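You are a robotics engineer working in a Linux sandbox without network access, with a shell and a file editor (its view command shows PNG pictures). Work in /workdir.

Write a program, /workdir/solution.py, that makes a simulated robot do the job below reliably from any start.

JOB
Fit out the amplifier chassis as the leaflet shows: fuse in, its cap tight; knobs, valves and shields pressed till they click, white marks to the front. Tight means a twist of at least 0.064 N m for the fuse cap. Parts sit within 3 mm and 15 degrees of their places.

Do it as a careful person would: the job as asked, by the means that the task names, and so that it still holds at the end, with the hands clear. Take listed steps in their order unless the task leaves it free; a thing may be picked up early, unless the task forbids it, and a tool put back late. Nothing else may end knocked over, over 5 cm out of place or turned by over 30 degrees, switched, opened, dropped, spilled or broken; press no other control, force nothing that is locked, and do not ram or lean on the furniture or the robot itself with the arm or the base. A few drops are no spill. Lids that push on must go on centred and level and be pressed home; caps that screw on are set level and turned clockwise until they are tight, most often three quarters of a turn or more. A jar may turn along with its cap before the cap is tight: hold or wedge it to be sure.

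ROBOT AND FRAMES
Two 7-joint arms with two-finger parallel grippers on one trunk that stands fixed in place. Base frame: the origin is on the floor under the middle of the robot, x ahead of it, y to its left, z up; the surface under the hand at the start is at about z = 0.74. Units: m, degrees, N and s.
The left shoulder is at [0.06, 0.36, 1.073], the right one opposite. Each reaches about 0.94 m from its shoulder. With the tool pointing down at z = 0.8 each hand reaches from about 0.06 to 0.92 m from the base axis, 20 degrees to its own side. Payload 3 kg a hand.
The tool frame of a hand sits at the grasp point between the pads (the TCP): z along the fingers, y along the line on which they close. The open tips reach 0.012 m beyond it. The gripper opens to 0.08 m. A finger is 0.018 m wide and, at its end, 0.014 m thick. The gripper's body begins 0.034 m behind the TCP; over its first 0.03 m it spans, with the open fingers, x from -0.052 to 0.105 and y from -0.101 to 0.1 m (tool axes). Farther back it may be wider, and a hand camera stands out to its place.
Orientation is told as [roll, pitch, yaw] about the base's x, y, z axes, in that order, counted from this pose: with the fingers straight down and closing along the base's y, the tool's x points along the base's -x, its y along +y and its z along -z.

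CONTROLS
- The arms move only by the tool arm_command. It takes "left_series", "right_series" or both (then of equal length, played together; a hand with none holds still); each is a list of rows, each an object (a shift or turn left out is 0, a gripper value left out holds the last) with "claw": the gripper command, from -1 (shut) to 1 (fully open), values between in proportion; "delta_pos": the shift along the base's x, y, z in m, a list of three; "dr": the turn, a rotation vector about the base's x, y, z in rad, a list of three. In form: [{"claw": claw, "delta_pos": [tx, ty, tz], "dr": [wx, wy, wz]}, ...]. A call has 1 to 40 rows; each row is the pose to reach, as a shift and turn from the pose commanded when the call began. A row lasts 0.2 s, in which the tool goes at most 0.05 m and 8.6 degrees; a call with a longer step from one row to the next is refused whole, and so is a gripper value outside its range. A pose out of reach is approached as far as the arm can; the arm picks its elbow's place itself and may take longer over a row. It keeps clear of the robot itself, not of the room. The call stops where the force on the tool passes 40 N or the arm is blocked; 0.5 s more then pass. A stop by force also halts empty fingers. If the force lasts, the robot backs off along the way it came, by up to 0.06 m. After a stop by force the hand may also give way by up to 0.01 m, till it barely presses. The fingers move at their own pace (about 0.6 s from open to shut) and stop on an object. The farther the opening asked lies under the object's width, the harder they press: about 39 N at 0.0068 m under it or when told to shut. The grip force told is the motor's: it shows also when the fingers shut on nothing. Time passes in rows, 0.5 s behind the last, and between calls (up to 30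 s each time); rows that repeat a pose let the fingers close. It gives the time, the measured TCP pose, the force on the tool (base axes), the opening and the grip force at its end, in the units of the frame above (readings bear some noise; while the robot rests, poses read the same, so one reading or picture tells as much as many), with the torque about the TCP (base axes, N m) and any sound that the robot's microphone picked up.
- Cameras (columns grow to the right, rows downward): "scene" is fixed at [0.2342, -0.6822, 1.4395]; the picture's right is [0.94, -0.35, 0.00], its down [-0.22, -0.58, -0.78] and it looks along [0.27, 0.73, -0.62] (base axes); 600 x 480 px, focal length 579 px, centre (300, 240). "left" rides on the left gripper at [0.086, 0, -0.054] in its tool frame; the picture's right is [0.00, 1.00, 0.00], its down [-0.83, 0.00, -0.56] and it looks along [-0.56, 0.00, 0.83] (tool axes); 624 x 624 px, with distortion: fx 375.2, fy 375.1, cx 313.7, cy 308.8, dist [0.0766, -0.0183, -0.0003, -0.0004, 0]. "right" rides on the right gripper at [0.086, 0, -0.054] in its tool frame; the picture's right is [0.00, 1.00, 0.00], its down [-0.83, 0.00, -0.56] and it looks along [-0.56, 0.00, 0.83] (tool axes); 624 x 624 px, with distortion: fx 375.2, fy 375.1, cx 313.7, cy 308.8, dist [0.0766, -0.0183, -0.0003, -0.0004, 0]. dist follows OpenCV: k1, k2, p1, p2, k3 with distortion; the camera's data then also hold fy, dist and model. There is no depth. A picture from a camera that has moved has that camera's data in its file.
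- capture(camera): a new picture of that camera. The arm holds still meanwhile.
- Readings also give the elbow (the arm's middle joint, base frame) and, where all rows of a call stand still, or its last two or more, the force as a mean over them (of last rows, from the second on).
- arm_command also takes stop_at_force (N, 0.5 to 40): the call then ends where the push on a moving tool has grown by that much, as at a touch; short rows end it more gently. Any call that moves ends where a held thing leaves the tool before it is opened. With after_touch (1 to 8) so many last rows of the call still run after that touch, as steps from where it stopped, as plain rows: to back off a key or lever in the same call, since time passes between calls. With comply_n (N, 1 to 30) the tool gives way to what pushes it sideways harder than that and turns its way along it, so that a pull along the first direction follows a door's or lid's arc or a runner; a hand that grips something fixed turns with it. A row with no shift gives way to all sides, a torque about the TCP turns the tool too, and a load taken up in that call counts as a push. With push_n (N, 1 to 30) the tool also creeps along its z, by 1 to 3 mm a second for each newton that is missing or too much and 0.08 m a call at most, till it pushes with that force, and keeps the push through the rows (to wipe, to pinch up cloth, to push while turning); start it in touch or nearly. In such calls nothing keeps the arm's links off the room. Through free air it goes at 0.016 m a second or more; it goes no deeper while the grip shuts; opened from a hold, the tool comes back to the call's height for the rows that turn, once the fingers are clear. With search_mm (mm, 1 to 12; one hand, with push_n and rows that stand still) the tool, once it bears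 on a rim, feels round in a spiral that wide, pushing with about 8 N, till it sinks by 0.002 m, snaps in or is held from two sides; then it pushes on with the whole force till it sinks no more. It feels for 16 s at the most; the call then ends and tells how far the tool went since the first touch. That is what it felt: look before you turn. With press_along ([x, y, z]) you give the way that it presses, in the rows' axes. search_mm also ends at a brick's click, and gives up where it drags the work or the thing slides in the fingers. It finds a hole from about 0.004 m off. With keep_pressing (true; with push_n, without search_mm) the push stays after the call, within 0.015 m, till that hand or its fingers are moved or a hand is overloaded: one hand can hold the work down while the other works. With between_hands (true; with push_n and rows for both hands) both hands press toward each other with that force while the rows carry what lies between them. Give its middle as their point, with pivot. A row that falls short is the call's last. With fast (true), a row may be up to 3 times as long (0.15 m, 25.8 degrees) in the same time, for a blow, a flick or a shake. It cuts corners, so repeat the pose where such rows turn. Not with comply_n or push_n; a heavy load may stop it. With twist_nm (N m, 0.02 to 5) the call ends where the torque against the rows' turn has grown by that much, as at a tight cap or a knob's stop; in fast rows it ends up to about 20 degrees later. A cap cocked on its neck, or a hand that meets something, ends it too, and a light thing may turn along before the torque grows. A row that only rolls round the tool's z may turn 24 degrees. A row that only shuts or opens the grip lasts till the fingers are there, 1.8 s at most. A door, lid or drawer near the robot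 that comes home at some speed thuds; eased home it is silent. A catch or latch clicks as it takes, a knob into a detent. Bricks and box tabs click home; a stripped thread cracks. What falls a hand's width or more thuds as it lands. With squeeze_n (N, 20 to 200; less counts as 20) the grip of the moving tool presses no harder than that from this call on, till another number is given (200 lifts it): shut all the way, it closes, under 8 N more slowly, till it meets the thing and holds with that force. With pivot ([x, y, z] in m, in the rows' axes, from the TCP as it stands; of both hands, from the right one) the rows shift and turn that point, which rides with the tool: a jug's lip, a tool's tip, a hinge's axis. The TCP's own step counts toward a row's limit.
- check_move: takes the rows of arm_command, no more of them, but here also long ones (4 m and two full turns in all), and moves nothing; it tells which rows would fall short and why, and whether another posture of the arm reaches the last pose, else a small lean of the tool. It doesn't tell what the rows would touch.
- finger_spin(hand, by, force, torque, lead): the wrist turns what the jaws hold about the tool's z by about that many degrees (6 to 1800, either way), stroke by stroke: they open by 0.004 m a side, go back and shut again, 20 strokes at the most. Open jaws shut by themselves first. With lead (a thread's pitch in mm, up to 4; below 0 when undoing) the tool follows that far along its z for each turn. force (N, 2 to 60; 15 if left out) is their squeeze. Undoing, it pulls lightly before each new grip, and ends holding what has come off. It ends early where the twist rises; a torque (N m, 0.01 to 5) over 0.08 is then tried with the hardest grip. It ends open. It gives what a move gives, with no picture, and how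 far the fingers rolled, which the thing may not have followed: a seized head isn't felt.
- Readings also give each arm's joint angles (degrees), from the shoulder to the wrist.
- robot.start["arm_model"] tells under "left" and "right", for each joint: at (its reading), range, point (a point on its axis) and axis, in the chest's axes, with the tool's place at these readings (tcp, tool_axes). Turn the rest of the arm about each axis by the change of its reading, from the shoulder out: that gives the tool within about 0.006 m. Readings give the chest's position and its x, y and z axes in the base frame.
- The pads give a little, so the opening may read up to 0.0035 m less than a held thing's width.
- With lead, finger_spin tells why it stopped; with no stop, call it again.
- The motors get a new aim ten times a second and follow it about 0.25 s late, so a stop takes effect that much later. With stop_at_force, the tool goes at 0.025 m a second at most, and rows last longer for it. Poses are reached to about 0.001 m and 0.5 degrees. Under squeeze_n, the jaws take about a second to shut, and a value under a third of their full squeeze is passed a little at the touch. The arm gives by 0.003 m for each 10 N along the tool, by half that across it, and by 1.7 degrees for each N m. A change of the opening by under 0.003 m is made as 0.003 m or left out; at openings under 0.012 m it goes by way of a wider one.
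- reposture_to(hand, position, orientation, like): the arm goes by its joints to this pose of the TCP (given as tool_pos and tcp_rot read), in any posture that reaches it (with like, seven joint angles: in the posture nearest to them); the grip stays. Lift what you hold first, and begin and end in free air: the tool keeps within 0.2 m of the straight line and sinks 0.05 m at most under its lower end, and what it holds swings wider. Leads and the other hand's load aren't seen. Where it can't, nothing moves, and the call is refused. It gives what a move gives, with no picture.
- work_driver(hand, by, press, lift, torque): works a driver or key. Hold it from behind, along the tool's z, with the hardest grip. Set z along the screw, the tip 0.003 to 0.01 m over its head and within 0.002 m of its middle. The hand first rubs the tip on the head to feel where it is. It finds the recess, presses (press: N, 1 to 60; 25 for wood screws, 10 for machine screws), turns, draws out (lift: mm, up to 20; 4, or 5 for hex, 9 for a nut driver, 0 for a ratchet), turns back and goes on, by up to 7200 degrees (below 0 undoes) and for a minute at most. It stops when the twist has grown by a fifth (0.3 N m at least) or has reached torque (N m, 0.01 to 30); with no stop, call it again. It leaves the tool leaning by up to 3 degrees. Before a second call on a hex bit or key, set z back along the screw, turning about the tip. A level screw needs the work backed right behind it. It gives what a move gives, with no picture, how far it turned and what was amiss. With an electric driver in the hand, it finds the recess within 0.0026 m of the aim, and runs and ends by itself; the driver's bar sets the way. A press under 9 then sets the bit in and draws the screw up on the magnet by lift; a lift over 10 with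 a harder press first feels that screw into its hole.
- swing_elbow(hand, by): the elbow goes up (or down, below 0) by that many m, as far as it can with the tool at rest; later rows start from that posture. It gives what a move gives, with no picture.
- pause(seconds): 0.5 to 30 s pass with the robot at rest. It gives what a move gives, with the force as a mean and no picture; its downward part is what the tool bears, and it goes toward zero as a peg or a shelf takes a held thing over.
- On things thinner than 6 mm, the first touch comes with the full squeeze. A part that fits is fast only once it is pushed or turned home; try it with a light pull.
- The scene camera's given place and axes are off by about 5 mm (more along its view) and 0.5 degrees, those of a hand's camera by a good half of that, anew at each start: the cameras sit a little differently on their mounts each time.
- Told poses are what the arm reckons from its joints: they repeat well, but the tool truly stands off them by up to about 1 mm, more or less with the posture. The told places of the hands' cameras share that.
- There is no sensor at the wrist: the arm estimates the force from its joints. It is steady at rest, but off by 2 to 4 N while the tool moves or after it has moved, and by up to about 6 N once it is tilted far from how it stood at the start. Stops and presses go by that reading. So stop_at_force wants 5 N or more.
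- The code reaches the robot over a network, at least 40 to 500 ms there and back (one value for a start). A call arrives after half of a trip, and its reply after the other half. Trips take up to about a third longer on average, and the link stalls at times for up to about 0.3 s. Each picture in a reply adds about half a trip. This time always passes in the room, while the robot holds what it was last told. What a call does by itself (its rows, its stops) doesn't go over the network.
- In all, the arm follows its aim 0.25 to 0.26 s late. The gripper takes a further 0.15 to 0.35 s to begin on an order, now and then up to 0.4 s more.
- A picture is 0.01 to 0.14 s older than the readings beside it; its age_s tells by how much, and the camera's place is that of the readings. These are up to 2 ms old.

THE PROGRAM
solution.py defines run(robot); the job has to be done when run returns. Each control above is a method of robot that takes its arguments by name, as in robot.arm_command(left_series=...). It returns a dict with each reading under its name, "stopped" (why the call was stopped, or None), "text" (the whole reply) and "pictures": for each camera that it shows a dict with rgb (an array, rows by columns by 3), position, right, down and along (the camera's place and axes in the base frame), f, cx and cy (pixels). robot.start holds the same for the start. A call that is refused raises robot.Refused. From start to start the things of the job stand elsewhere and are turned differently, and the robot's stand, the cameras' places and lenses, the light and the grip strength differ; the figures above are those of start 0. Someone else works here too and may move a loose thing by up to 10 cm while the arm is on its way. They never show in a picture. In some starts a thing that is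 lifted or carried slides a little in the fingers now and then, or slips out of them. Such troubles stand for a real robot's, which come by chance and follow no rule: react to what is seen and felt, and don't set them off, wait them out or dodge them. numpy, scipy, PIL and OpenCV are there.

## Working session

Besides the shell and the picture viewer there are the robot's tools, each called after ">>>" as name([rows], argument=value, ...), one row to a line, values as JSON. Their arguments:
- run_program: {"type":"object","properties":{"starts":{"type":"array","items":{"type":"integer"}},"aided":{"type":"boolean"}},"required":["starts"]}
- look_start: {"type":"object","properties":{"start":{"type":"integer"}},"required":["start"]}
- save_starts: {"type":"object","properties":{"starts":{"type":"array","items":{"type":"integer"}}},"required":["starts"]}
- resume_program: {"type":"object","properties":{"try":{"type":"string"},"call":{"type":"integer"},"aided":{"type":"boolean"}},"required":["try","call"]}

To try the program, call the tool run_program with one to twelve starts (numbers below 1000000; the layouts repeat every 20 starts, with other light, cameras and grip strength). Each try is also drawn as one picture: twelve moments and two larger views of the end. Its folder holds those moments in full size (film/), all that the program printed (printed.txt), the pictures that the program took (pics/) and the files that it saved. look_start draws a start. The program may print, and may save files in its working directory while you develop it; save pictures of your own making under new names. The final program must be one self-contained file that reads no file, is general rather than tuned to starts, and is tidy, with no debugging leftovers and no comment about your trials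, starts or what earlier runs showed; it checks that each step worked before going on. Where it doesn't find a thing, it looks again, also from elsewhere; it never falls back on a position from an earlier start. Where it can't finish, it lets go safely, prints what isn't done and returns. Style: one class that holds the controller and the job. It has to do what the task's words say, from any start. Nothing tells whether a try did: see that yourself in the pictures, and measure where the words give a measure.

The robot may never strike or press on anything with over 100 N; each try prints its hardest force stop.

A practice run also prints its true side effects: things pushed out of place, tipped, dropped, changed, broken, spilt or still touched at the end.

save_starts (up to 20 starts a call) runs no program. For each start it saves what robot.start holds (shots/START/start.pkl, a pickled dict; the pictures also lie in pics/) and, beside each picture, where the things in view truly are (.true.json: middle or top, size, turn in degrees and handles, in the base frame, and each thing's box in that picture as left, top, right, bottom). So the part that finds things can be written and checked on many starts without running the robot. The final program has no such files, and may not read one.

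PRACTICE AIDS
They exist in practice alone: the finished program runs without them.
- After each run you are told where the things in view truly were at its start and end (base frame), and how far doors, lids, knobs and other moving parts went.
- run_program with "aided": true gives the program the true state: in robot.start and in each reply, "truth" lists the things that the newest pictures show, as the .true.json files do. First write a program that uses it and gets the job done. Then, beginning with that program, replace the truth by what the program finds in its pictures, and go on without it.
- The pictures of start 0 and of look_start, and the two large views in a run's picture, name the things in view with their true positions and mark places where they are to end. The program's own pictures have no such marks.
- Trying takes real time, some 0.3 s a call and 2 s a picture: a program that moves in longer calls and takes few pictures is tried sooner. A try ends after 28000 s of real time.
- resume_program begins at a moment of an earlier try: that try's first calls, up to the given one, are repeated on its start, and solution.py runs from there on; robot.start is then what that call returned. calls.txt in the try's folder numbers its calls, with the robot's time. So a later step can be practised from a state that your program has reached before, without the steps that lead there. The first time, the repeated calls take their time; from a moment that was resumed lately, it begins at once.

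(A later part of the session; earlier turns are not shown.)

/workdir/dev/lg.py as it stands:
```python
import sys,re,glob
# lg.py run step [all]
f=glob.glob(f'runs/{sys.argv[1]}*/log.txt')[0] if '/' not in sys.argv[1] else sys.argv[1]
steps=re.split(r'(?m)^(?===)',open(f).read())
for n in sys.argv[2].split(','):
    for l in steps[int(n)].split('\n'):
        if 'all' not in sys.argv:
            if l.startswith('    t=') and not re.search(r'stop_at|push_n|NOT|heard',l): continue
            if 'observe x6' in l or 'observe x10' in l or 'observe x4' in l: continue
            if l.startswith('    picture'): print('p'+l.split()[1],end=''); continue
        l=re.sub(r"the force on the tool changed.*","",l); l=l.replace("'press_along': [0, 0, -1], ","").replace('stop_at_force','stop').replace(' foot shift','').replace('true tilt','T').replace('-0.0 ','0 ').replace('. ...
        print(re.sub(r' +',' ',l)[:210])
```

```bash
cd /workdir; grep -n -i "40 N\|passed\|overload" runs/028_start183/log.txt | cut -c1-420; python dev/lg.py 028_start183 3 | cut -c1-190 | head -24; python dev/lg.py 028_start182 15 | cut -c1-190
```

```text
612:    t=856.3 l n22 [584.2 230.3 849.0 | 0.0 0.0 -10.0] err [0.7 -0.7 20.5 | 0.0 -0.1 -0.5] F [0.2, -2.4, 3.6] Tz 0.1 w 0.01  {'stop_at_force': 28} ['heard: snap', 'stops so far: 1, the hardest at 40 N', 'stopped in row 13 (left hand): the force on the tool passed its limit at 40 N (the readings are from after the stop); the commanded pose is now the measured one'] NOT
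613:    t=857.7 l n2 [584.9 229.6 889.5 | 0.0 -0.1 -10.5] err [-0.5 0.7 -0.0 | -0.1 0.0 0.1] F [0.7, -2.1, -0.8] Tz 0.04 w 0.0   ['stops so far: 1, the hardest at 40 N'] 
616:    t=861.8 l n7 [460.6 419.1 903.0 | 0.0 0.0 0.0] err [0.2 0.1 -0.3 | 0.1 -0.1 -0.1] F [1.8, -3.9, 2.9] Tz 0.04 w 0.0423 0.0426  ['stops so far: 1, the hardest at 40 N'] 
619:    t=864.3 l n2 [460.7 419.2 838.0 | 0.0 0.0 0.0] err [-0.0 0.4 0.1 | -0.1 0.2 0.0] F [0.3, -2.2, 1.2] Tz 0.14 w 0.0423   ['stops so far: 1, the hardest at 40 N'] 
623:    t=867.9 l n5 [460.2 420.2 803.6 | 0.0 0.0 0.0] err [-0.2 0.3 -0.9 | -0.2 0.2 0.0] F [1.4, -0.7, 2.9] Tz -0.02 w 0.0423  {'stop_at_force': 10} ['stops so far: 1, the hardest at 40 N'] 
624:    t=869.9 l n1 [460.2 420.2 803.6 | 0.0 0.0 0.0] err [-0.2 0.5 -0.7 | -0.2 0.1 0.0] F [1.3, -0.6, 3.0] Tz -0.02 w 0.0285 0.0  ['stops so far: 1, the hardest at 40 N'] 
627:    t=874.2 l n12 [583.3 119.6 924.2 | 0.0 0.1 0.0] err [0.5 -0.2 0.2 | 0.0 0.1 0.0] F [-0.5, -0.8, 1.2] Tz -0.01 w 0.0285   ['stops so far: 1, the hardest at 40 N'] 
631:    t=883.8 l n36 [583.4 119.5 856.0 | 0.0 0.1 0.0] err [0.6 0.2 -0.1 | 0.0 0.1 0.0] F [0.6, -0.6, 4.3] Tz 0.14 w 0.0285  {'stop_at_force': 6} ['stops so far: 1, the hardest at 40 N', "stopped in row 36 (left hand): the force on the tool changed by as much as was asked; the commanded pose now lies on the row's line, as far along as the tool got"] NOT
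633:    t=885.7 l n1 [584.0 119.7 855.9 | 0.0 0.2 0.0] err [0.0 0.0 0.0 | 0.0 0.0 0.0] F [0.5, -0.6, 3.7] Tz 0.14 w 0.0364 0.0366  ['stops so far: 1, the hardest at 40 N'] 
634:    t=887.4 l n3 [584.0 119.7 895.9 | 0.0 0.2 0.0] err [-0.4 0.7 0.2 | 0.0 0.0 0.0] F [0.1, -1.8, 1.1] Tz 0.17 w 0.0364   ['stops so far: 1, the hardest at 40 N'] 
635:    t=889.4 l n2 [583.8 119.5 894.8 | 0.0 0.0 0.0] err [-0.4 0.3 0.5 | 0.0 0.2 0.0] F [1.2, -1.7, 1.5] Tz 0.19 w 0.0 0.0  ['stops so far: 1, the hardest at 40 N'] 
636:    t=890.6 l n1 [583.8 119.5 880.8 | 0.0 0.0 0.0] err [-0.3 -0.1 0.3 | 0.0 0.2 0.0] F [0.7, -2.6, 3.6] Tz 0.07 w 0.0   ['stops so far: 1, the hardest at 40 N'] 
637:    t=895.1 l n22 [583.8 119.5 854.8 | 0.0 0.0 0.0] err [-0.3 -1.1 20.0 | 0.0 0.0 -0.1] F [-0.5, -2.4, 4.7] Tz 0.07 w 0.0  {'stop_at_force': 28} ['heard: snap', 'stops so far: 1, the hardest at 40 N', "stopped in row 17 (left hand): the force on the tool changed by as much as was asked; the commanded pose now lies on the row's line, as far along as the tool got"] NOT
638:    t=896.6 l n2 [583.5 118.4 894.8 | 0.0 0.0 -0.1] err [0.4 1.1 -1.3 | 0.0 -0.1 0.0] F [0.2, 0.0, 0.4] Tz 0.03 w 0.0   ['stops so far: 1, the hardest at 40 N'] 
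641:    t=901.0 l n8 [520.7 419.0 903.0 | 0.0 0.0 0.0] err [0.1 1.5 -0.6 | -0.1 0.0 0.2] F [1.9, -3.9, 0.2] Tz 0.03 w 0.043 0.0426  ['stops so far: 1, the hardest at 40 N'] 
644:    t=903.3 l n2 [520.6 419.2 838.0 | 0.0 0.0 0.0] err [0.6 0.7 -0.5 | 0.0 0.1 0.2] F [0.3, -2.0, 2.8] Tz 0.04 w 0.043   ['stops so far: 1, the hardest at 40 N'] 
648:    t=906.8 l n5 [520.3 419.4 803.8 | 0.0 0.0 0.0] err [-0.4 0.7 -1.3 | -0.1 0.0 0.2] F [1.8, -1.7, 2.9] Tz 0.04 w 0.043  {'stop_at_force': 10} ['stops so far: 1, the hardest at 40 N'] 
649:    t=908.6 l n1 [520.3 419.4 803.8 | 0.0 0.0 0.0] err [-0.4 0.7 -1.2 | -0.1 0.0 0.2] F [2.0, -1.8, 2.8] Tz 0.04 w 0.0285 0.0  ['stops so far: 1, the hardest at 40 N'] 
652:    t=912.6 l n10 [583.8 174.8 923.9 | 0.0 -0.0 -30.0] err [0.3 0.9 -0.9 | 0.0 -0.1 0.3] F [1.7, -2.9, 0.6] Tz -0.02 w 0.0285   ['stops so far: 1, the hardest at 40 N'] 
656:    t=922.2 l n36 [584.2 174.8 855.8 | 0.0 0.0 -30.0] err [0.0 0.3 0.1 | 0.0 -0.1 0.3] F [-0.4, -2.5, 2.5] Tz 0.16 w 0.0285  {'stop_at_force': 6} ['stops so far: 1, the hardest at 40 N', "stopped in row 36 (left hand): the force on the tool changed by as much as was asked; the commanded pose now lies on the row's line, as far along as the tool got"] NOT
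658:    t=923.8 l n1 [584.2 175.1 855.9 | 0.0 -0.1 -29.7] err [-0.3 1.3 0.0 | 0.0 0.0 0.0] F [1.1, -2.7, 1.8] Tz 0.14 w 0.0364 0.0366  ['stops so far: 1, the hardest at 40 N'] 
659:    t=925.4 l n3 [583.9 176.4 895.9 | 0.0 -0.1 -29.7] err [-0.2 0.7 -0.3 | 0.0 0.0 0.0] F [0.4, -2.3, 0.9] Tz -0.03 w 0.0364   ['stops so far: 1, the hardest at 40 N'] 
660:    t=927.1 l n3 [584.2 174.8 895.0 | 0.0 0.0 -20.0] err [-0.0 1.1 0.1 | -0.1 -0.1 -0.3] F [0.3, -0.8, 1.6] Tz 0.02 w 0.0 0.0  ['stops so far: 1, the hardest at 40 N'] 
661:    t=928.3 l n1 [584.2 174.8 881.0 | 0.0 0.0 -20.0] err [0.1 0.6 0.5 | -0.1 -0.1 -0.4] F [2.1, -1.1, 2.9] Tz 0.05 w 0.0   ['stops so far: 1, the hardest at 40 N'] 
662:    t=932.8 l n22 [584.2 174.8 855.0 | 0.0 0.0 -20.0] err [0.3 0.6 19.5 | -0.1 -0.1 -0.4] F [0.0, -1.2, 3.0] Tz -0.01 w 0.0  {'stop_at_force': 28} ['heard: snap', 'stops so far: 1, the hardest at 40 N', "stopped in row 17 (left hand): the force on the tool changed by as much as was asked; the commanded pose now lies on the row's line, as far along as the tool got"] NOT
663:    t=934.1 l n2 [584.5 175.4 894.5 | -0.1 -0.1 -20.4] err [-0.5 0.7 -0.7 | 0.0 0.0 0.1] F [0.6, -0.3, -0.4] Tz 0.0 w 0.0   ['stops so far: 1, the hardest at 40 N'] 
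666:    t=938.7 l n7 [580.8 418.9 903.0 | 0.0 0.0 0.0] err [-0.6 0.3 -0.4 | 0.2 0.2 0.1] F [0.7, -2.1, 1.9] Tz 0.03 w 0.0423 0.0426  ['stops so far: 1, the hardest at 40 N'] 
669:    t=941.1 l n2 [581.1 419.0 838.0 | 0.0 0.0 0.0] err [-0.9 0.2 -1.3 | 0.2 0.3 0.1] F [0.8, -2.2, 2.6] Tz 0.07 w 0.0423   ['stops so far: 1, the hardest at 40 N'] 
673:    t=944.9 l n5 [580.2 419.7 803.4 | 0.0 0.0 0.0] err [-0.3 0.2 -0.7 | 0.2 0.2 0.0] F [0.6, -0.5, 2.3] Tz -0.04 w 0.0423  {'stop_at_force': 10} ['stops so far: 1, the hardest at 40 N'] 
674:    t=947.0 l n1 [580.2 419.7 803.4 | 0.0 0.0 0.0] err [-0.3 0.2 -0.7 | 0.2 0.2 0.1] F [0.6, -0.6, 2.4] Tz -0.04 w 0.0285 0.0  ['stops so far: 1, the hardest at 40 N'] 
677:    t=950.9 l n9 [583.2 229.4 924.6 | 0.0 0.2 30.0] err [-0.7 -0.1 -0.4 | 0.0 0.1 0.1] F [1.1, -2.9, 2.1] Tz 0.11 w 0.0285   ['stops so far: 1, the hardest at 40 N'] 
681:    t=960.1 l n36 [583.3 228.8 856.3 | 0.0 0.2 30.0] err [0.1 0.7 -0.2 | 0.0 0.1 0.1] F [1.4, -2.6, 4.3] Tz 0.01 w 0.0285  {'stop_at_force': 6} ['stops so far: 1, the hardest at 40 N'] 
683:    t=962.0 l n1 [583.3 228.8 856.3 | 0.0 0.2 30.0] err [0.1 0.8 -0.2 | 0.0 0.1 0.1] F [1.0, -2.7, 4.3] Tz 0.0 w 0.0364 0.0366  ['stops so far: 1, the hardest at 40 N'] 
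684:    t=963.4 l n2 [583.4 229.6 896.1 | 0.0 0.3 30.1] err [-0.2 0.4 -1.1 | 0.0 0.0 0.0] F [-0.3, -2.9, -0.3] Tz -0.01 w 0.0364   ['stops so far: 1, the hardest at 40 N'] 
685:    t=965.4 l n5 [584.2 229.3 895.0 | 0.0 0.0 0.0] err [-0.5 0.4 -0.3 | 0.0 0.2 0.1] F [0.3, -1.2, 1.5] Tz 0.08 w 0.0 0.0  ['stops so far: 1, the hardest at 40 N'] 
686:    t=966.5 l n1 [584.2 229.3 881.0 | 0.0 0.0 0.0] err [-0.7 -0.0 -0.7 | 0.1 0.2 0.2] F [1.5, -3.4, 2.9] Tz 0.16 w 0.0   ['stops so far: 1, the hardest at 40 N'] 
687:    t=970.7 l n22 [584.2 229.3 855.0 | 0.0 0.0 0.0] err [0.6 0.2 19.5 | 0.0 0.2 0.2] F [1.1, -1.2, 4.4] Tz 0.04 w 0.0  {'stop_at_force': 28} ['heard: snap', 'stops so far: 1, the hardest at 40 N', "stopped in row 16 (left hand): the force on the tool changed by as much as was asked; the commanded pose now lies on the row's line, as far along as the tool got"] NOT
688:    t=972.0 l n2 [584.8 229.5 894.5 | 0.0 0.2 0.2] err [-1.0 0.2 -1.1 | 0.0 0.0 0.0] F [1.7, -3.3, 1.2] Tz 0.1 w 0.0   ['stops so far: 1, the hardest at 40 N'] 
690:    t=975.7 l n11 [400.0 500.0 1100.0 | 0.0 0.0 0.0] err [-1.1 0.4 -0.9 | 0.0 0.2 0.2] F [0.9, -2.4, 0.9] Tz 0.1 w 0.0   ['stops so far: 1, the hardest at 40 N'] 
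692:    t=979.6 r n11 [464.5 -107.7 921.5 | 0.0 0.0 40.0] err [-1.0 0.7 -0.3 | 0.1 -0.1 -0.2] F [0.0, -0.3, -1.0] Tz 0.07 w 0.0393 0.0398  ['stops so far: 1, the hardest at 40 N'] 
695:    t=982.0 r n2 [464.9 -108.0 856.5 | 0.0 0.0 40.0] err [-0.9 0.2 -0.7 | 0.1 -0.1 -0.2] F [-0.2, 0.2, -0.3] Tz -0.01 w 0.0393   ['stops so far: 1, the hardest at 40 N'] 
699:    t=985.6 r n5 [465.3 -107.2 820.9 | 0.0 0.0 40.0] err [-1.1 0.2 -0.4 | 0.1 -0.1 -0.2] F [-1.3, -0.6, 0.4] Tz 0.09 w 0.0393  {'stop_at_force': 10} ['stops so far: 1, the hardest at 40 N'] 
700:    t=987.2 r n1 [465.3 -107.2 820.9 | 0.0 0.0 40.0] err [-1.0 0.1 -0.0 | 0.1 -0.2 -0.2] F [-1.5, -0.6, 0.6] Tz 0.12 w 0.026 0.0  ['stops so far: 1, the hardest at 40 N'] 
703:    t=991.4 r n11 [639.3 65.6 898.7 | 0.0 -0.2 81.7] err [-1.0 0.7 -0.3 | -0.1 -0.1 -0.1] F [-1.3, -0.4, -0.9] Tz 0.16 w 0.026   ['stops so far: 1, the hardest at 40 N'] 
707:    t=993.6 r n1 [637.9 67.4 898.4 | 0.0 -0.2 85.0] err [-0.8 0.2 -0.0 | 0.1 -0.2 -0.2] F [-0.7, 0.1, -0.9] Tz -0.04 w 0.026   ['stops so far: 1, the hardest at 40 N'] 
711:    t=998.3 r n13 [637.3 67.0 874.8 | 0.0 -0.2 85.0] err [-0.4 0.6 -0.0 | 0.1 -0.2 -0.3] F [0.3, -1.6, -0.3] Tz 0.18 w 0.026  {'stop_at_force': 6} ['stops so far: 1, the hardest at 40 N'] 
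713:    t=999.9 r n1 [637.3 67.0 874.8 | 0.0 -0.2 85.0] err [-0.4 0.7 0.1 | 0.1 -0.2 -0.3] F [-0.1, -1.9, 0.2] Tz 0.19 w 0.0339 0.034  ['stops so far: 1, the hardest at 40 N'] 
714:    t=1001.5 r n3 [636.9 67.7 914.9 | 0.1 -0.4 84.7] err [-0.3 0.6 -0.5 | 0.0 0.0 0.0] F [-1.5, -0.1, -2.2] Tz 0.05 w 0.0339   ['stops so far: 1, the hardest at 40 N'] 
718:    t=1006.0 r n12 [636.7 68.6 917.7 | 0.0 -5.0 0.0] err [-0.4 0.3 -0.7 | 0.2 -0.3 0.0] F [0.7, -2.0, -1.8] Tz 0.02 w 0.0 0.0  ['stops so far: 1, the hardest at 40 N'] 
719:    t=1007.1 r n1 [636.7 68.6 903.7 | 0.0 -5.0 0.0] err [0.0 0.3 0.3 | 0.2 -0.3 0.0] F [-0.4, -1.4, 0.8] Tz -0.12 w 0.0   ['stops so far: 1, the hardest at 40 N'] 
720:    t=1011.9 r n22 [636.7 68.6 877.7 | 0.0 -5.0 0.0] err [0.0 0.3 21.0 | 0.1 -0.2 0.0] F [0.6, -1.5, 2.3] Tz 0.04 w 0.0  {'stop_at_force': 28} ['heard: snap', 'stops so far: 1, the hardest at 40 N', "stopped in row 19 (right hand): the force on the tool changed by as much as was asked; the commanded pose now lies on the row's line, as far along as the tool got"] NOT
721:    t=1013.4 r n2 [636.7 68.9 918.7 | 0.1 -5.2 0.0] err [-1.0 0.5 -0.7 | 0.1 0.0 0.1] F [-2.0, -0.5, 0.0] Tz 0.01 w 0.0   ['stops so far: 1, the hardest at 40 N'] 
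723:    t=1018.3 r n17 [400.0 -500.0 1100.0 | 0.0 0.0 0.0] err [-0.9 0.3 -1.0 | 0.0 0.0 -0.3] F [-0.2, -1.0, -2.3] Tz -0.02 w 0.0   ['stops so far: 1, the hardest at 40 N'] 
725:    t=1023.1 l n16 [534.2 -108.5 937.5 | 0.0 0.0 0.0] err [-1.6 -0.0 -0.9 | 0.0 0.4 0.3] F [1.0, -1.0, 2.2] Tz 0.03 w 0.0432 0.0429  ['stops so far: 1, the hardest at 40 N'] 
728:    t=1025.6 l n2 [535.0 -109.3 872.5 | 0.0 0.0 0.0] err [-0.6 -0.1 -0.5 | 0.0 0.3 0.3] F [2.0, -1.9, 2.0] Tz 0.21 w 0.0432   ['stops so far: 1, the hardest at 40 N'] 
732:    t=1029.2 l n5 [534.8 -108.6 838.2 | 0.0 0.0 0.0] err [-0.6 -0.2 -0.4 | 0.0 0.3 0.3] F [0.8, -1.9, 1.5] Tz 0.12 w 0.0432  {'stop_at_force': 10} ['stops so far: 1, the hardest at 40 N'] 
733:    t=1031.4 l n1 [534.8 -108.6 838.2 | 0.0 0.0 0.0] err [-0.7 -0.3 -0.1 | -0.1 0.3 0.3] F [0.8, -2.1, 1.8] Tz 0.11 w 0.029 0.0  ['stops so far: 1, the hardest at 40 N'] 
736:    t=1036.8 l n13 [635.8 178.8 915.8 | 0.0 0.3 1.8] err [-1.0 -0.8 -1.0 | 0.1 0.3 0.4] F [3.1, -0.7, 1.8] Tz 0.15 w 0.029   ['stops so far: 1, the hardest at 40 N'] 
740:    t=1041.0 l n13 [636.7 177.7 891.4 | 0.0 0.3 0.7] err [-1.4 -0.8 9.4 | 0.1 0.3 0.1] F [1.4, -1.9, 2.1] Tz 0.2 w 0.029  {'stop_at_force': 6} ['stops so far: 1, the hardest at 40 N', "stopped in row 10 (left hand): the force on the tool changed by as much as was asked; the commanded pose now lies on the row's line, as far along as the tool got"] NOT
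741:    t=1043.1 l n5 [635.3 176.9 900.8 | 0.1 0.6 0.8] err [0.1 -0.2 -5.0 | 0.0 -0.1 0.0] F [1.8, -1.7, 2.6] Tz 0.2 w 0.029  {'press_along': [0, 0, -1], 'push_n': 8} ['stops so far: 1, the hardest at 40 N'] NOT
743:    t=1045.0 l n1 [635.4 176.7 895.8 | 0.1 0.5 0.8] err [0.0 0.0 0.0 | 0.0 0.0 0.0] F [1.2, -1.8, 2.9] Tz 0.19 w 0.0369 0.037000000000000005  ['stops so far: 1, the hardest at 40 N'] 
744:    t=1046.5 l n3 [635.4 176.7 935.8 | 0.1 0.5 0.8] err [0.0 0.7 -0.1 | 0.0 0.0 0.0] F [-0.5, -2.4, 0.4] Tz 0.01 w 0.0369   ['stops so far: 1, the hardest at 40 N'] 
748:    t=1049.5 l n2 [637.9 177.6 934.4 | 0.0 0.0 0.0] err [-0.2 0.4 0.2 | 0.2 0.0 0.3] F [-0.2, -1.4, 1.7] Tz -0.01 w 0.0 0.0  ['stops so far: 1, the hardest at 40 N'] 
749:    t=1051.0 l n1 [637.9 177.6 920.4 | 0.0 0.0 0.0] err [-0.4 0.3 0.5 | 0.2 0.1 0.3] F [0.5, -3.7, 2.3] Tz -0.01 w 0.0   ['stops so far: 1, the hardest at 40 N'] 
750:    t=1055.4 l n22 [637.9 177.6 894.4 | 0.0 0.0 0.0] err [0.3 0.7 19.8 | 0.0 -0.1 0.0] F [0.1, -3.2, 3.7] Tz -0.01 w 0.0  {'stop_at_force': 28} ['heard: snap', 'stops so far: 1, the hardest at 40 N', "stopped in row 17 (left hand): the force on the tool changed by as much as was asked; the commanded pose now lies on the row's line, as far along as the tool got"] NOT
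751:    t=1057.0 l n2 [638.2 178.3 934.2 | 0.0 -0.1 0.0] err [-0.5 -0.2 -0.1 | -0.1 0.0 0.0] F [0.7, -0.9, -0.3] Tz -0.02 w 0.0   ['stops so far: 1, the hardest at 40 N'] 
753:    t=1061.2 l n12 [400.0 500.0 1100.0 | 0.0 0.0 0.0] err [0.5 -0.3 0.3 | 0.0 -0.1 0.0] F [0.1, -3.3, 1.2] Tz 0.11 w 0.0   ['stops so far: 1, the hardest at 40 N'] 
756:    t=1068.7 l n16 [604.7 -108.5 937.5 | 0.0 0.0 60.0] err [0.3 -0.7 0.4 | 0.0 0.1 0.0] F [-0.3, -2.1, 2.1] Tz 0.01 w 0.0432 0.0429  ['stops so far: 1, the hardest at 40 N'] 
759:    t=1071.3 l n2 [605.9 -109.1 872.5 | 0.0 0.0 60.0] err [0.1 -0.2 0.3 | 0.0 0.0 0.0] F [0.2, -3.4, 0.7] Tz 0.04 w 0.0432   ['stops so far: 1, the hardest at 40 N'] 
763:    t=1074.8 l n5 [605.2 -108.3 838.1 | 0.0 0.0 60.0] err [0.2 -0.4 0.2 | 0.0 0.1 0.1] F [-0.7, -1.9, 3.3] Tz 0.15 w 0.0432  {'stop_at_force': 10} ['stops so far: 1, the hardest at 40 N'] 
764:    t=1077.0 l n1 [605.2 -108.3 838.1 | 0.0 0.0 60.0] err [0.3 -0.2 0.4 | 0.0 0.1 0.1] F [-0.6, -1.8, 3.3] Tz 0.15 w 0.0288 0.0  ['stops so far: 1, the hardest at 40 N'] 
767:    t=1081.4 l n12 [637.0 122.2 915.9 | 0.0 0.1 40.2] err [0.2 -0.3 0.6 | 0.0 0.0 -0.0] F [1.2, -1.4, 1.1] Tz 0.06 w 0.0288   ['stops so far: 1, the hardest at 40 N'] 
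771:    t=1086.1 l n13 [637.3 121.9 892.3 | 0.0 0.1 41.9] err [1.1 0.2 0.2 | 0.1 0.0 -0.2] F [0.7, -2.3, 3.3] Tz 0.16 w 0.0288  {'stop_at_force': 6} ['stops so far: 1, the hardest at 40 N'] 
773:    t=1088.1 l n1 [637.3 121.9 892.3 | 0.0 0.1 41.9] err [1.1 0.2 0.4 | 0.1 0.0 -0.2] F [0.8, -2.3, 3.6] Tz 0.16 w 0.0367 0.0369  ['stops so far: 1, the hardest at 40 N'] 
774:    t=1089.8 l n3 [638.4 122.1 932.7 | 0.1 0.1 41.7] err [0.4 0.0 0.2 | 0.0 0.0 0.0] F [1.0, -1.8, 1.2] Tz 0.09 w 0.0367   ['stops so far: 1, the hardest at 40 N'] 
778:    t=1092.3 l n3 [638.1 122.4 934.7 | 0.0 0.0 30.0] err [0.4 0.0 -0.1 | 0.1 0.1 -0.1] F [1.1, -4.0, 1.7] Tz 0.08 w 0.0 0.0  ['stops so far: 1, the hardest at 40 N'] 
779:    t=1093.6 l n1 [638.1 122.4 920.7 | 0.0 0.0 30.0] err [0.6 -0.3 0.6 | 0.1 0.1 -0.1] F [0.5, -0.1, 2.4] Tz 0.16 w 0.0   ['stops so far: 1, the hardest at 40 N'] 
780:    t=1098.3 l n22 [638.1 122.4 894.7 | 0.0 0.0 30.0] err [1.2 -0.7 20.0 | -0.1 -0.1 -0.1] F [1.0, -1.4, 5.1] Tz -0.03 w 0.0  {'stop_at_force': 28} ['heard: snap', 'stops so far: 1, the hardest at 40 N', "stopped in row 19 (left hand): the force on the tool changed by as much as was asked; the commanded pose now lies on the row's line, as far along as the tool got"] NOT
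781:    t=1099.7 l n2 [639.3 121.7 934.7 | -0.1 -0.1 29.9] err [-0.3 1.1 -0.4 | 0.0 0.0 0.1] F [0.9, -1.7, 0.8] Tz 0.05 w 0.0   ['stops so far: 1, the hardest at 40 N'] 
782:    t=1103.3 l n13 [400.0 500.0 1100.0 | 0.0 0.0 0.0] err [-1.0 0.9 -0.3 | -0.1 0.1 0.0] F [0.7, -3.9, 1.0] Tz 0.05 w 0.0   ['stops so far: 1, the hardest at 40 N'] 
== black knob (-0.055, 0.0)
p23p24p25p26p27p28 stock 5s: 13 loose
 plan 2.5s black knob rel [-113.2 70.8 757.5] tilt 0 mark 104 | err [ 0.3 -1.3 0.5] T 0 mark 104 right cost 5.2 standing final True [477.3 189.7 766.5 | 0 -20 0.0] -> [535.4 118.8 822.5 | 0 
p29 observe x1 q 0.84 black knob rel [-113.4 71.5 757.5] tilt 0 mark 105 | err [ 0.1 -0.6 0.5] T 0 mark 104
p30 observe x1 q 0.86 black knob rel [-113.5 71.5 757.5] tilt 0 mark 106 | err [-0. -0.6 0.5] T 0 mark 104
 observe x2 q 0.86 black knob rel [-113.5 71.5 757.5] tilt 0 mark 105 | err [ 0. -0.6 0.5] T 0 mark 104
 t=188.8 r n5 [477.5 191.1 766.8 | 0 -20 0.0] err [-0.1 -0.1 -0.1 | 0.1 0 0.0] F [0.2, -1.3, -0.5] Tz 0.13 w 0.0355 {'stop': 10} 
p31 took lens -0.33 lean -20 black knob rel [-114.8 71.2 758.3] tilt 0.4 mark 108 | err [-1.3 -0.9 0.3] T 0 mark 104
p32 track q 0.84 [ 0.18 0. -0.06] lean -20.0->-20 spin -0.4 black knob rel [-55.3 0.1 839.8] tilt 0.4 mark -180 | err [-0.9 -1.1 0.8] T 0 mark 176
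 ticks 5 shift [-0.48 1.17] yaw -0.24 
 t=199.1 r n14 [535.4 122.1 821.7 | 0 -20 71.3] err [0.3 -0.3 11.5 | 0.1 0.1 0.1] F [0.0, -0.1, -0.8] Tz 0.01 w 0.021 {'stop': 6} ["stopped in row 11 (right hand): 
 t=201.2 r n5 [535.7 121.8 833.2 | 0.1 -19.9 71.4] err [0.2 0.1 -0.2 | -0.1 -0.1 0.0] F [-2.5, -3.0, 8.4] Tz 0.01 w 0.021 {'push_n': 8} 
 t=205.7 r n3 [535.9 121.9 833 | 0 -20 71.4] err [-0.8 -1.5 -10.3 | -0.3 -1.3 0.1] F [0.5, -0.7, -0.2] Tz 0.05 w 0.021 {'push_n': 10, 'search_mm': 5} ['the right tool went since the first to
 entered True foot 806.0
p33 ticks 8 shift [-0.15 -0.25] yaw -0.11 
 seated True q 0.89 dz 0.2 black knob rel [-55. 0. 813.7] tilt 0 mark 174 | err [-0.2 -0.2 -0.3] T 0 mark 175
 t=219.3 r n22 [534.7 120.2 812.7 | 0 0 0.0] err [0.1 0.5 20.6 | 0.2 0.1 0.0] F [0.4, -0.7, 1.5] Tz 0.12 w 0 {'stop': 28} ['heard: snap', "stopped in row 17 (right hand): 

== power valve (0.048, 0.003)
 plan 0.5s power valve rel [ 15.4 -228. 800. ] tilt 0 mark -162 | err [-0.2 0.6 -0. ] T 0 mark -160 right cost 1.1 standing final True [704.8 -308.4 837.5 | 0 0 60.0] -> [737.7 -77.5 891 | 0
p92 observe x1 q 0.88 power valve rel [ 16.3 -228.5 800. ] tilt 0 mark -165 | err [ 0.7 0.1 -0. ] T 0 mark -160
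p93 observe x1 q 0.84 power valve rel [ 15.7 -227.8 800. ] tilt 0 mark -161 | err [ 0.1 0.7 -0. ] T 0 mark -160
 observe x2 q 0.84 power valve rel [ 15.3 -228.4 800. ] tilt 0 mark -161 | err [-0.4 0.2 -0. ] T 0 mark -160
 t=831.6 r n5 [704.9 -308.9 837.6 | 0 0 60.0] err [-0.3 -0.6 -0.5 | -0.3 -0.2 -0.1] F [1.5, -1.5, 0.1] Tz 0.07 w 0.0432 {'stop': 10} 
p94 took lens -0.02 lean -0.2 power valve rel [ 15.5 -228. 800.2] tilt 0.5 mark -160 | err [-0.1 0.5 -0.8] T 0 mark -160
 t=835.7 r n12 [737 -78.4 914.5 | 0 -0.2 39.4] err [-33 -231.5 56.8 | -0.3 0 20.5] F [1.2, -0.6, -0.2] Tz -0.2 w 0 ['stopped in row 4 (right hand): the held thing left the tool; the commande
 entered False foot 884.8
p95p96p97p98p99p100 stock 3s: 1 loose
 plan 2.5s power valve rel [ 84.8 -225.9 766. ] tilt 95.8 mark 2 | err [ 1.2 -0.4 0. ] T 96 mark -180 right cost 3.1 lying final False [811.5 -305.4 762.2 | 0 -10 1.6] -> [705.9 -384.5 766.1
p101 observe x1 q 0.84 power valve rel [ 84.8 -225.1 765.3] tilt 96.6 mark 1 | err [ 1.2 0.3 -0.7] T 96 mark -180
p102 observe x1 q 0.67 power valve rel [ 85.5 -224.8 765.2] tilt 96.3 mark 1 | err [ 1.9 0.7 -0.8] T 96 mark -180
 observe x2 q 0.78 power valve rel [ 84.3 -225.1 765.4] tilt 95.8 mark 1 | err [ 0.7 0.4 -0.6] T 96 mark -180
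 t=875.8 r n5 [811.6 -305.3 761.6 | 0 -10 1.0] err [-0.5 -0.6 0.2 | 0 0.1 0.1] F [2.9, -1.5, -1.3] Tz -0.14 w 0.043 {'stop': 10} 
p103 took lens 0.00 lean -105.8 power valve rel [ 85.1 -226.2 766.1] tilt 96.1 mark 1 | err [ 1.5 -0.7 0.1] T 96 mark 179
p104 track q 0.44 [ 0. 0. -0.] lean -105.8->-105.8 spin -0.4 power valve rel [ -18.3 -292.1 787.1] tilt 90.3 mark -20 | err [ 1.1 -1.5 0.1] T 90 mark 159
 t=885.1 r n8 [705.9 -384.5 764.1 | 0 -15.8 -20.0] err [-0.4 -0.4 0.7 | -0.2 0.2 0.1] F [1.3, -1.2, -0.4] Tz -0.25 w 0.0286 {'stop': 5} ["stopped in row 8 (right hand): 
 plan 1.3s power valve rel [ -18.4 -292. 765.2] tilt 90.2 mark -20 | err [-0. -3.4 1.2] T 91 mark 158 right cost 10 standing final False [706.2 -385.2 767.4 | 0 35 -20.0] -> [527.2 -79.6 836
p105 observe x1 q 0.81 power valve rel [ -18.7 -288.4 763.6] tilt 89.9 mark -21 | err [-0.4 0.2 -0.4] T 91 mark 158
p106 observe x1 q 0.80 power valve rel [ -18.7 -288.6 763.2] tilt 92 mark -21 | err [-0.4 -0. -0.8] T 91 mark 158
 observe x2 q 0.81 power valve rel [ -18.9 -288.2 763. ] tilt 90.7 mark -21 | err [-0.6 0.3 -1. ] T 91 mark 158
 t=898.4 r n5 [706.6 -382.2 768.2 | 0 35 -21.4] err [0.8 0.3 -0.7 | 0 -0.2 -0.2] F [4.1, 0.3, -0.1] Tz 0.26 w 0.0426 {'stop': 10} 
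p107 took lens 0.02 lean -57.1 power valve rel [ -18.8 -287. 765. ] tilt 92.1 mark -22 | err [ 0.5 0.6 -0. ] T 90 mark 160
p108 track q 0.58 [-0.09 -0. 0.13] lean -57.1->-57.1 spin 2.2 power valve rel [-158.9 1.1 817. ] tilt 1.9 mark -177 | err [-0.2 0.9 1. ] T 1 mark -177
 t=910.8 r n8 [524.1 -80.1 834.7 | 0 -57.1 0.0] err [1.1 0.6 3 | -0.1 -0.4 0.1] F [1.2, -1.8, 1.2] Tz 0.05 w 0.0287 {'stop': 5} ["stopped in row 8 (right hand): 
 unwound True right [120.9, 78.5, -67.2, 130.1, 136.4, 10.6, -44.6] [-22.7, -33.5, 0.4, 146.6, 0.1, 66.8, -22.4] [400.6 -499.5 1099.7 | -0.1 0 0.0]
 plan 4.9s power valve rel [-159.3 1.1 798.5] tilt 0 mark -177 | err [-0.6 1.9 0.5] T 0 mark -177 right cost 1 standing final True [530.4 -79.1 836 | 0 0 -40.0] -> [737.7 -77.5 891 | 0 0 -43
p109 observe x1 q 0.89 power valve rel [-158.3 -0.3 798.5] tilt 0 mark -174 | err [0.4 0.4 0.5] T 0 mark -177
p110 observe x1 q 0.83 power valve rel [-158.6 -0.3 798.5] tilt 0 mark -174 | err [0.1 0.5 0.5] T 0 mark -177
 observe x2 q 0.86 power valve rel [-158.5 -0.2 798.5] tilt 0 mark -173 | err [0.2 0.5 0.5] T 0 mark -177
 t=931.5 r n5 [531.6 -80.7 835.8 | 0 0 -40.0] err [0.5 0.2 -0.3 | 0 0.2 0.0] F [2.5, 0.5, -0.1] Tz -0.08 w 0.0427 {'stop': 10} 
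p111 took lens 0.02 lean 0.2 power valve rel [-158.1 -0.3 798.3] tilt 0.4 mark -177 | err [-0.4 0.5 -0.7] T 1 mark -177
p112 track q 1.02 [ 0.27 -0. 0. ] lean 0.2->0.2 spin 5.1 power valve rel [ 48.1 3.2 877.7] tilt 0.4 mark 175 | err [-0.2 0.7 -0.3] T 1 mark 174
 ticks 7 shift [0.03 0.32] yaw -0.11 
 t=940.9 r n13 [738.7 -77.5 891.2 | 0 0.2 -37.8] err [0.7 -0.2 0.2 | 0.1 -0.1 0.2] F [1.6, -0.1, 0.5] Tz -0.06 w 0.0288 {'stop': 6} 
 entered True foot 804.2
p113 ticks 7 shift [ 0.16 -0.2 ] yaw -0.11 
 seated True q 0.97 dz 0.9 power valve rel [ 48. 3. 854.4] tilt 0 mark 178 | err [-1.1 0.6 0.4] T 0 mark -180
 t=952.5 r n22 [737 -77.8 893.8 | 0 -5 0.0] err [0.9 0.7 21.4 | 0.2 -0.2 -0.1] F [3.2, -1.7, 2.9] Tz -0.08 w 0 {'stop': 28} ['heard: snap', "stopped in row 20 (right hand): 
All parts are fitted.
```

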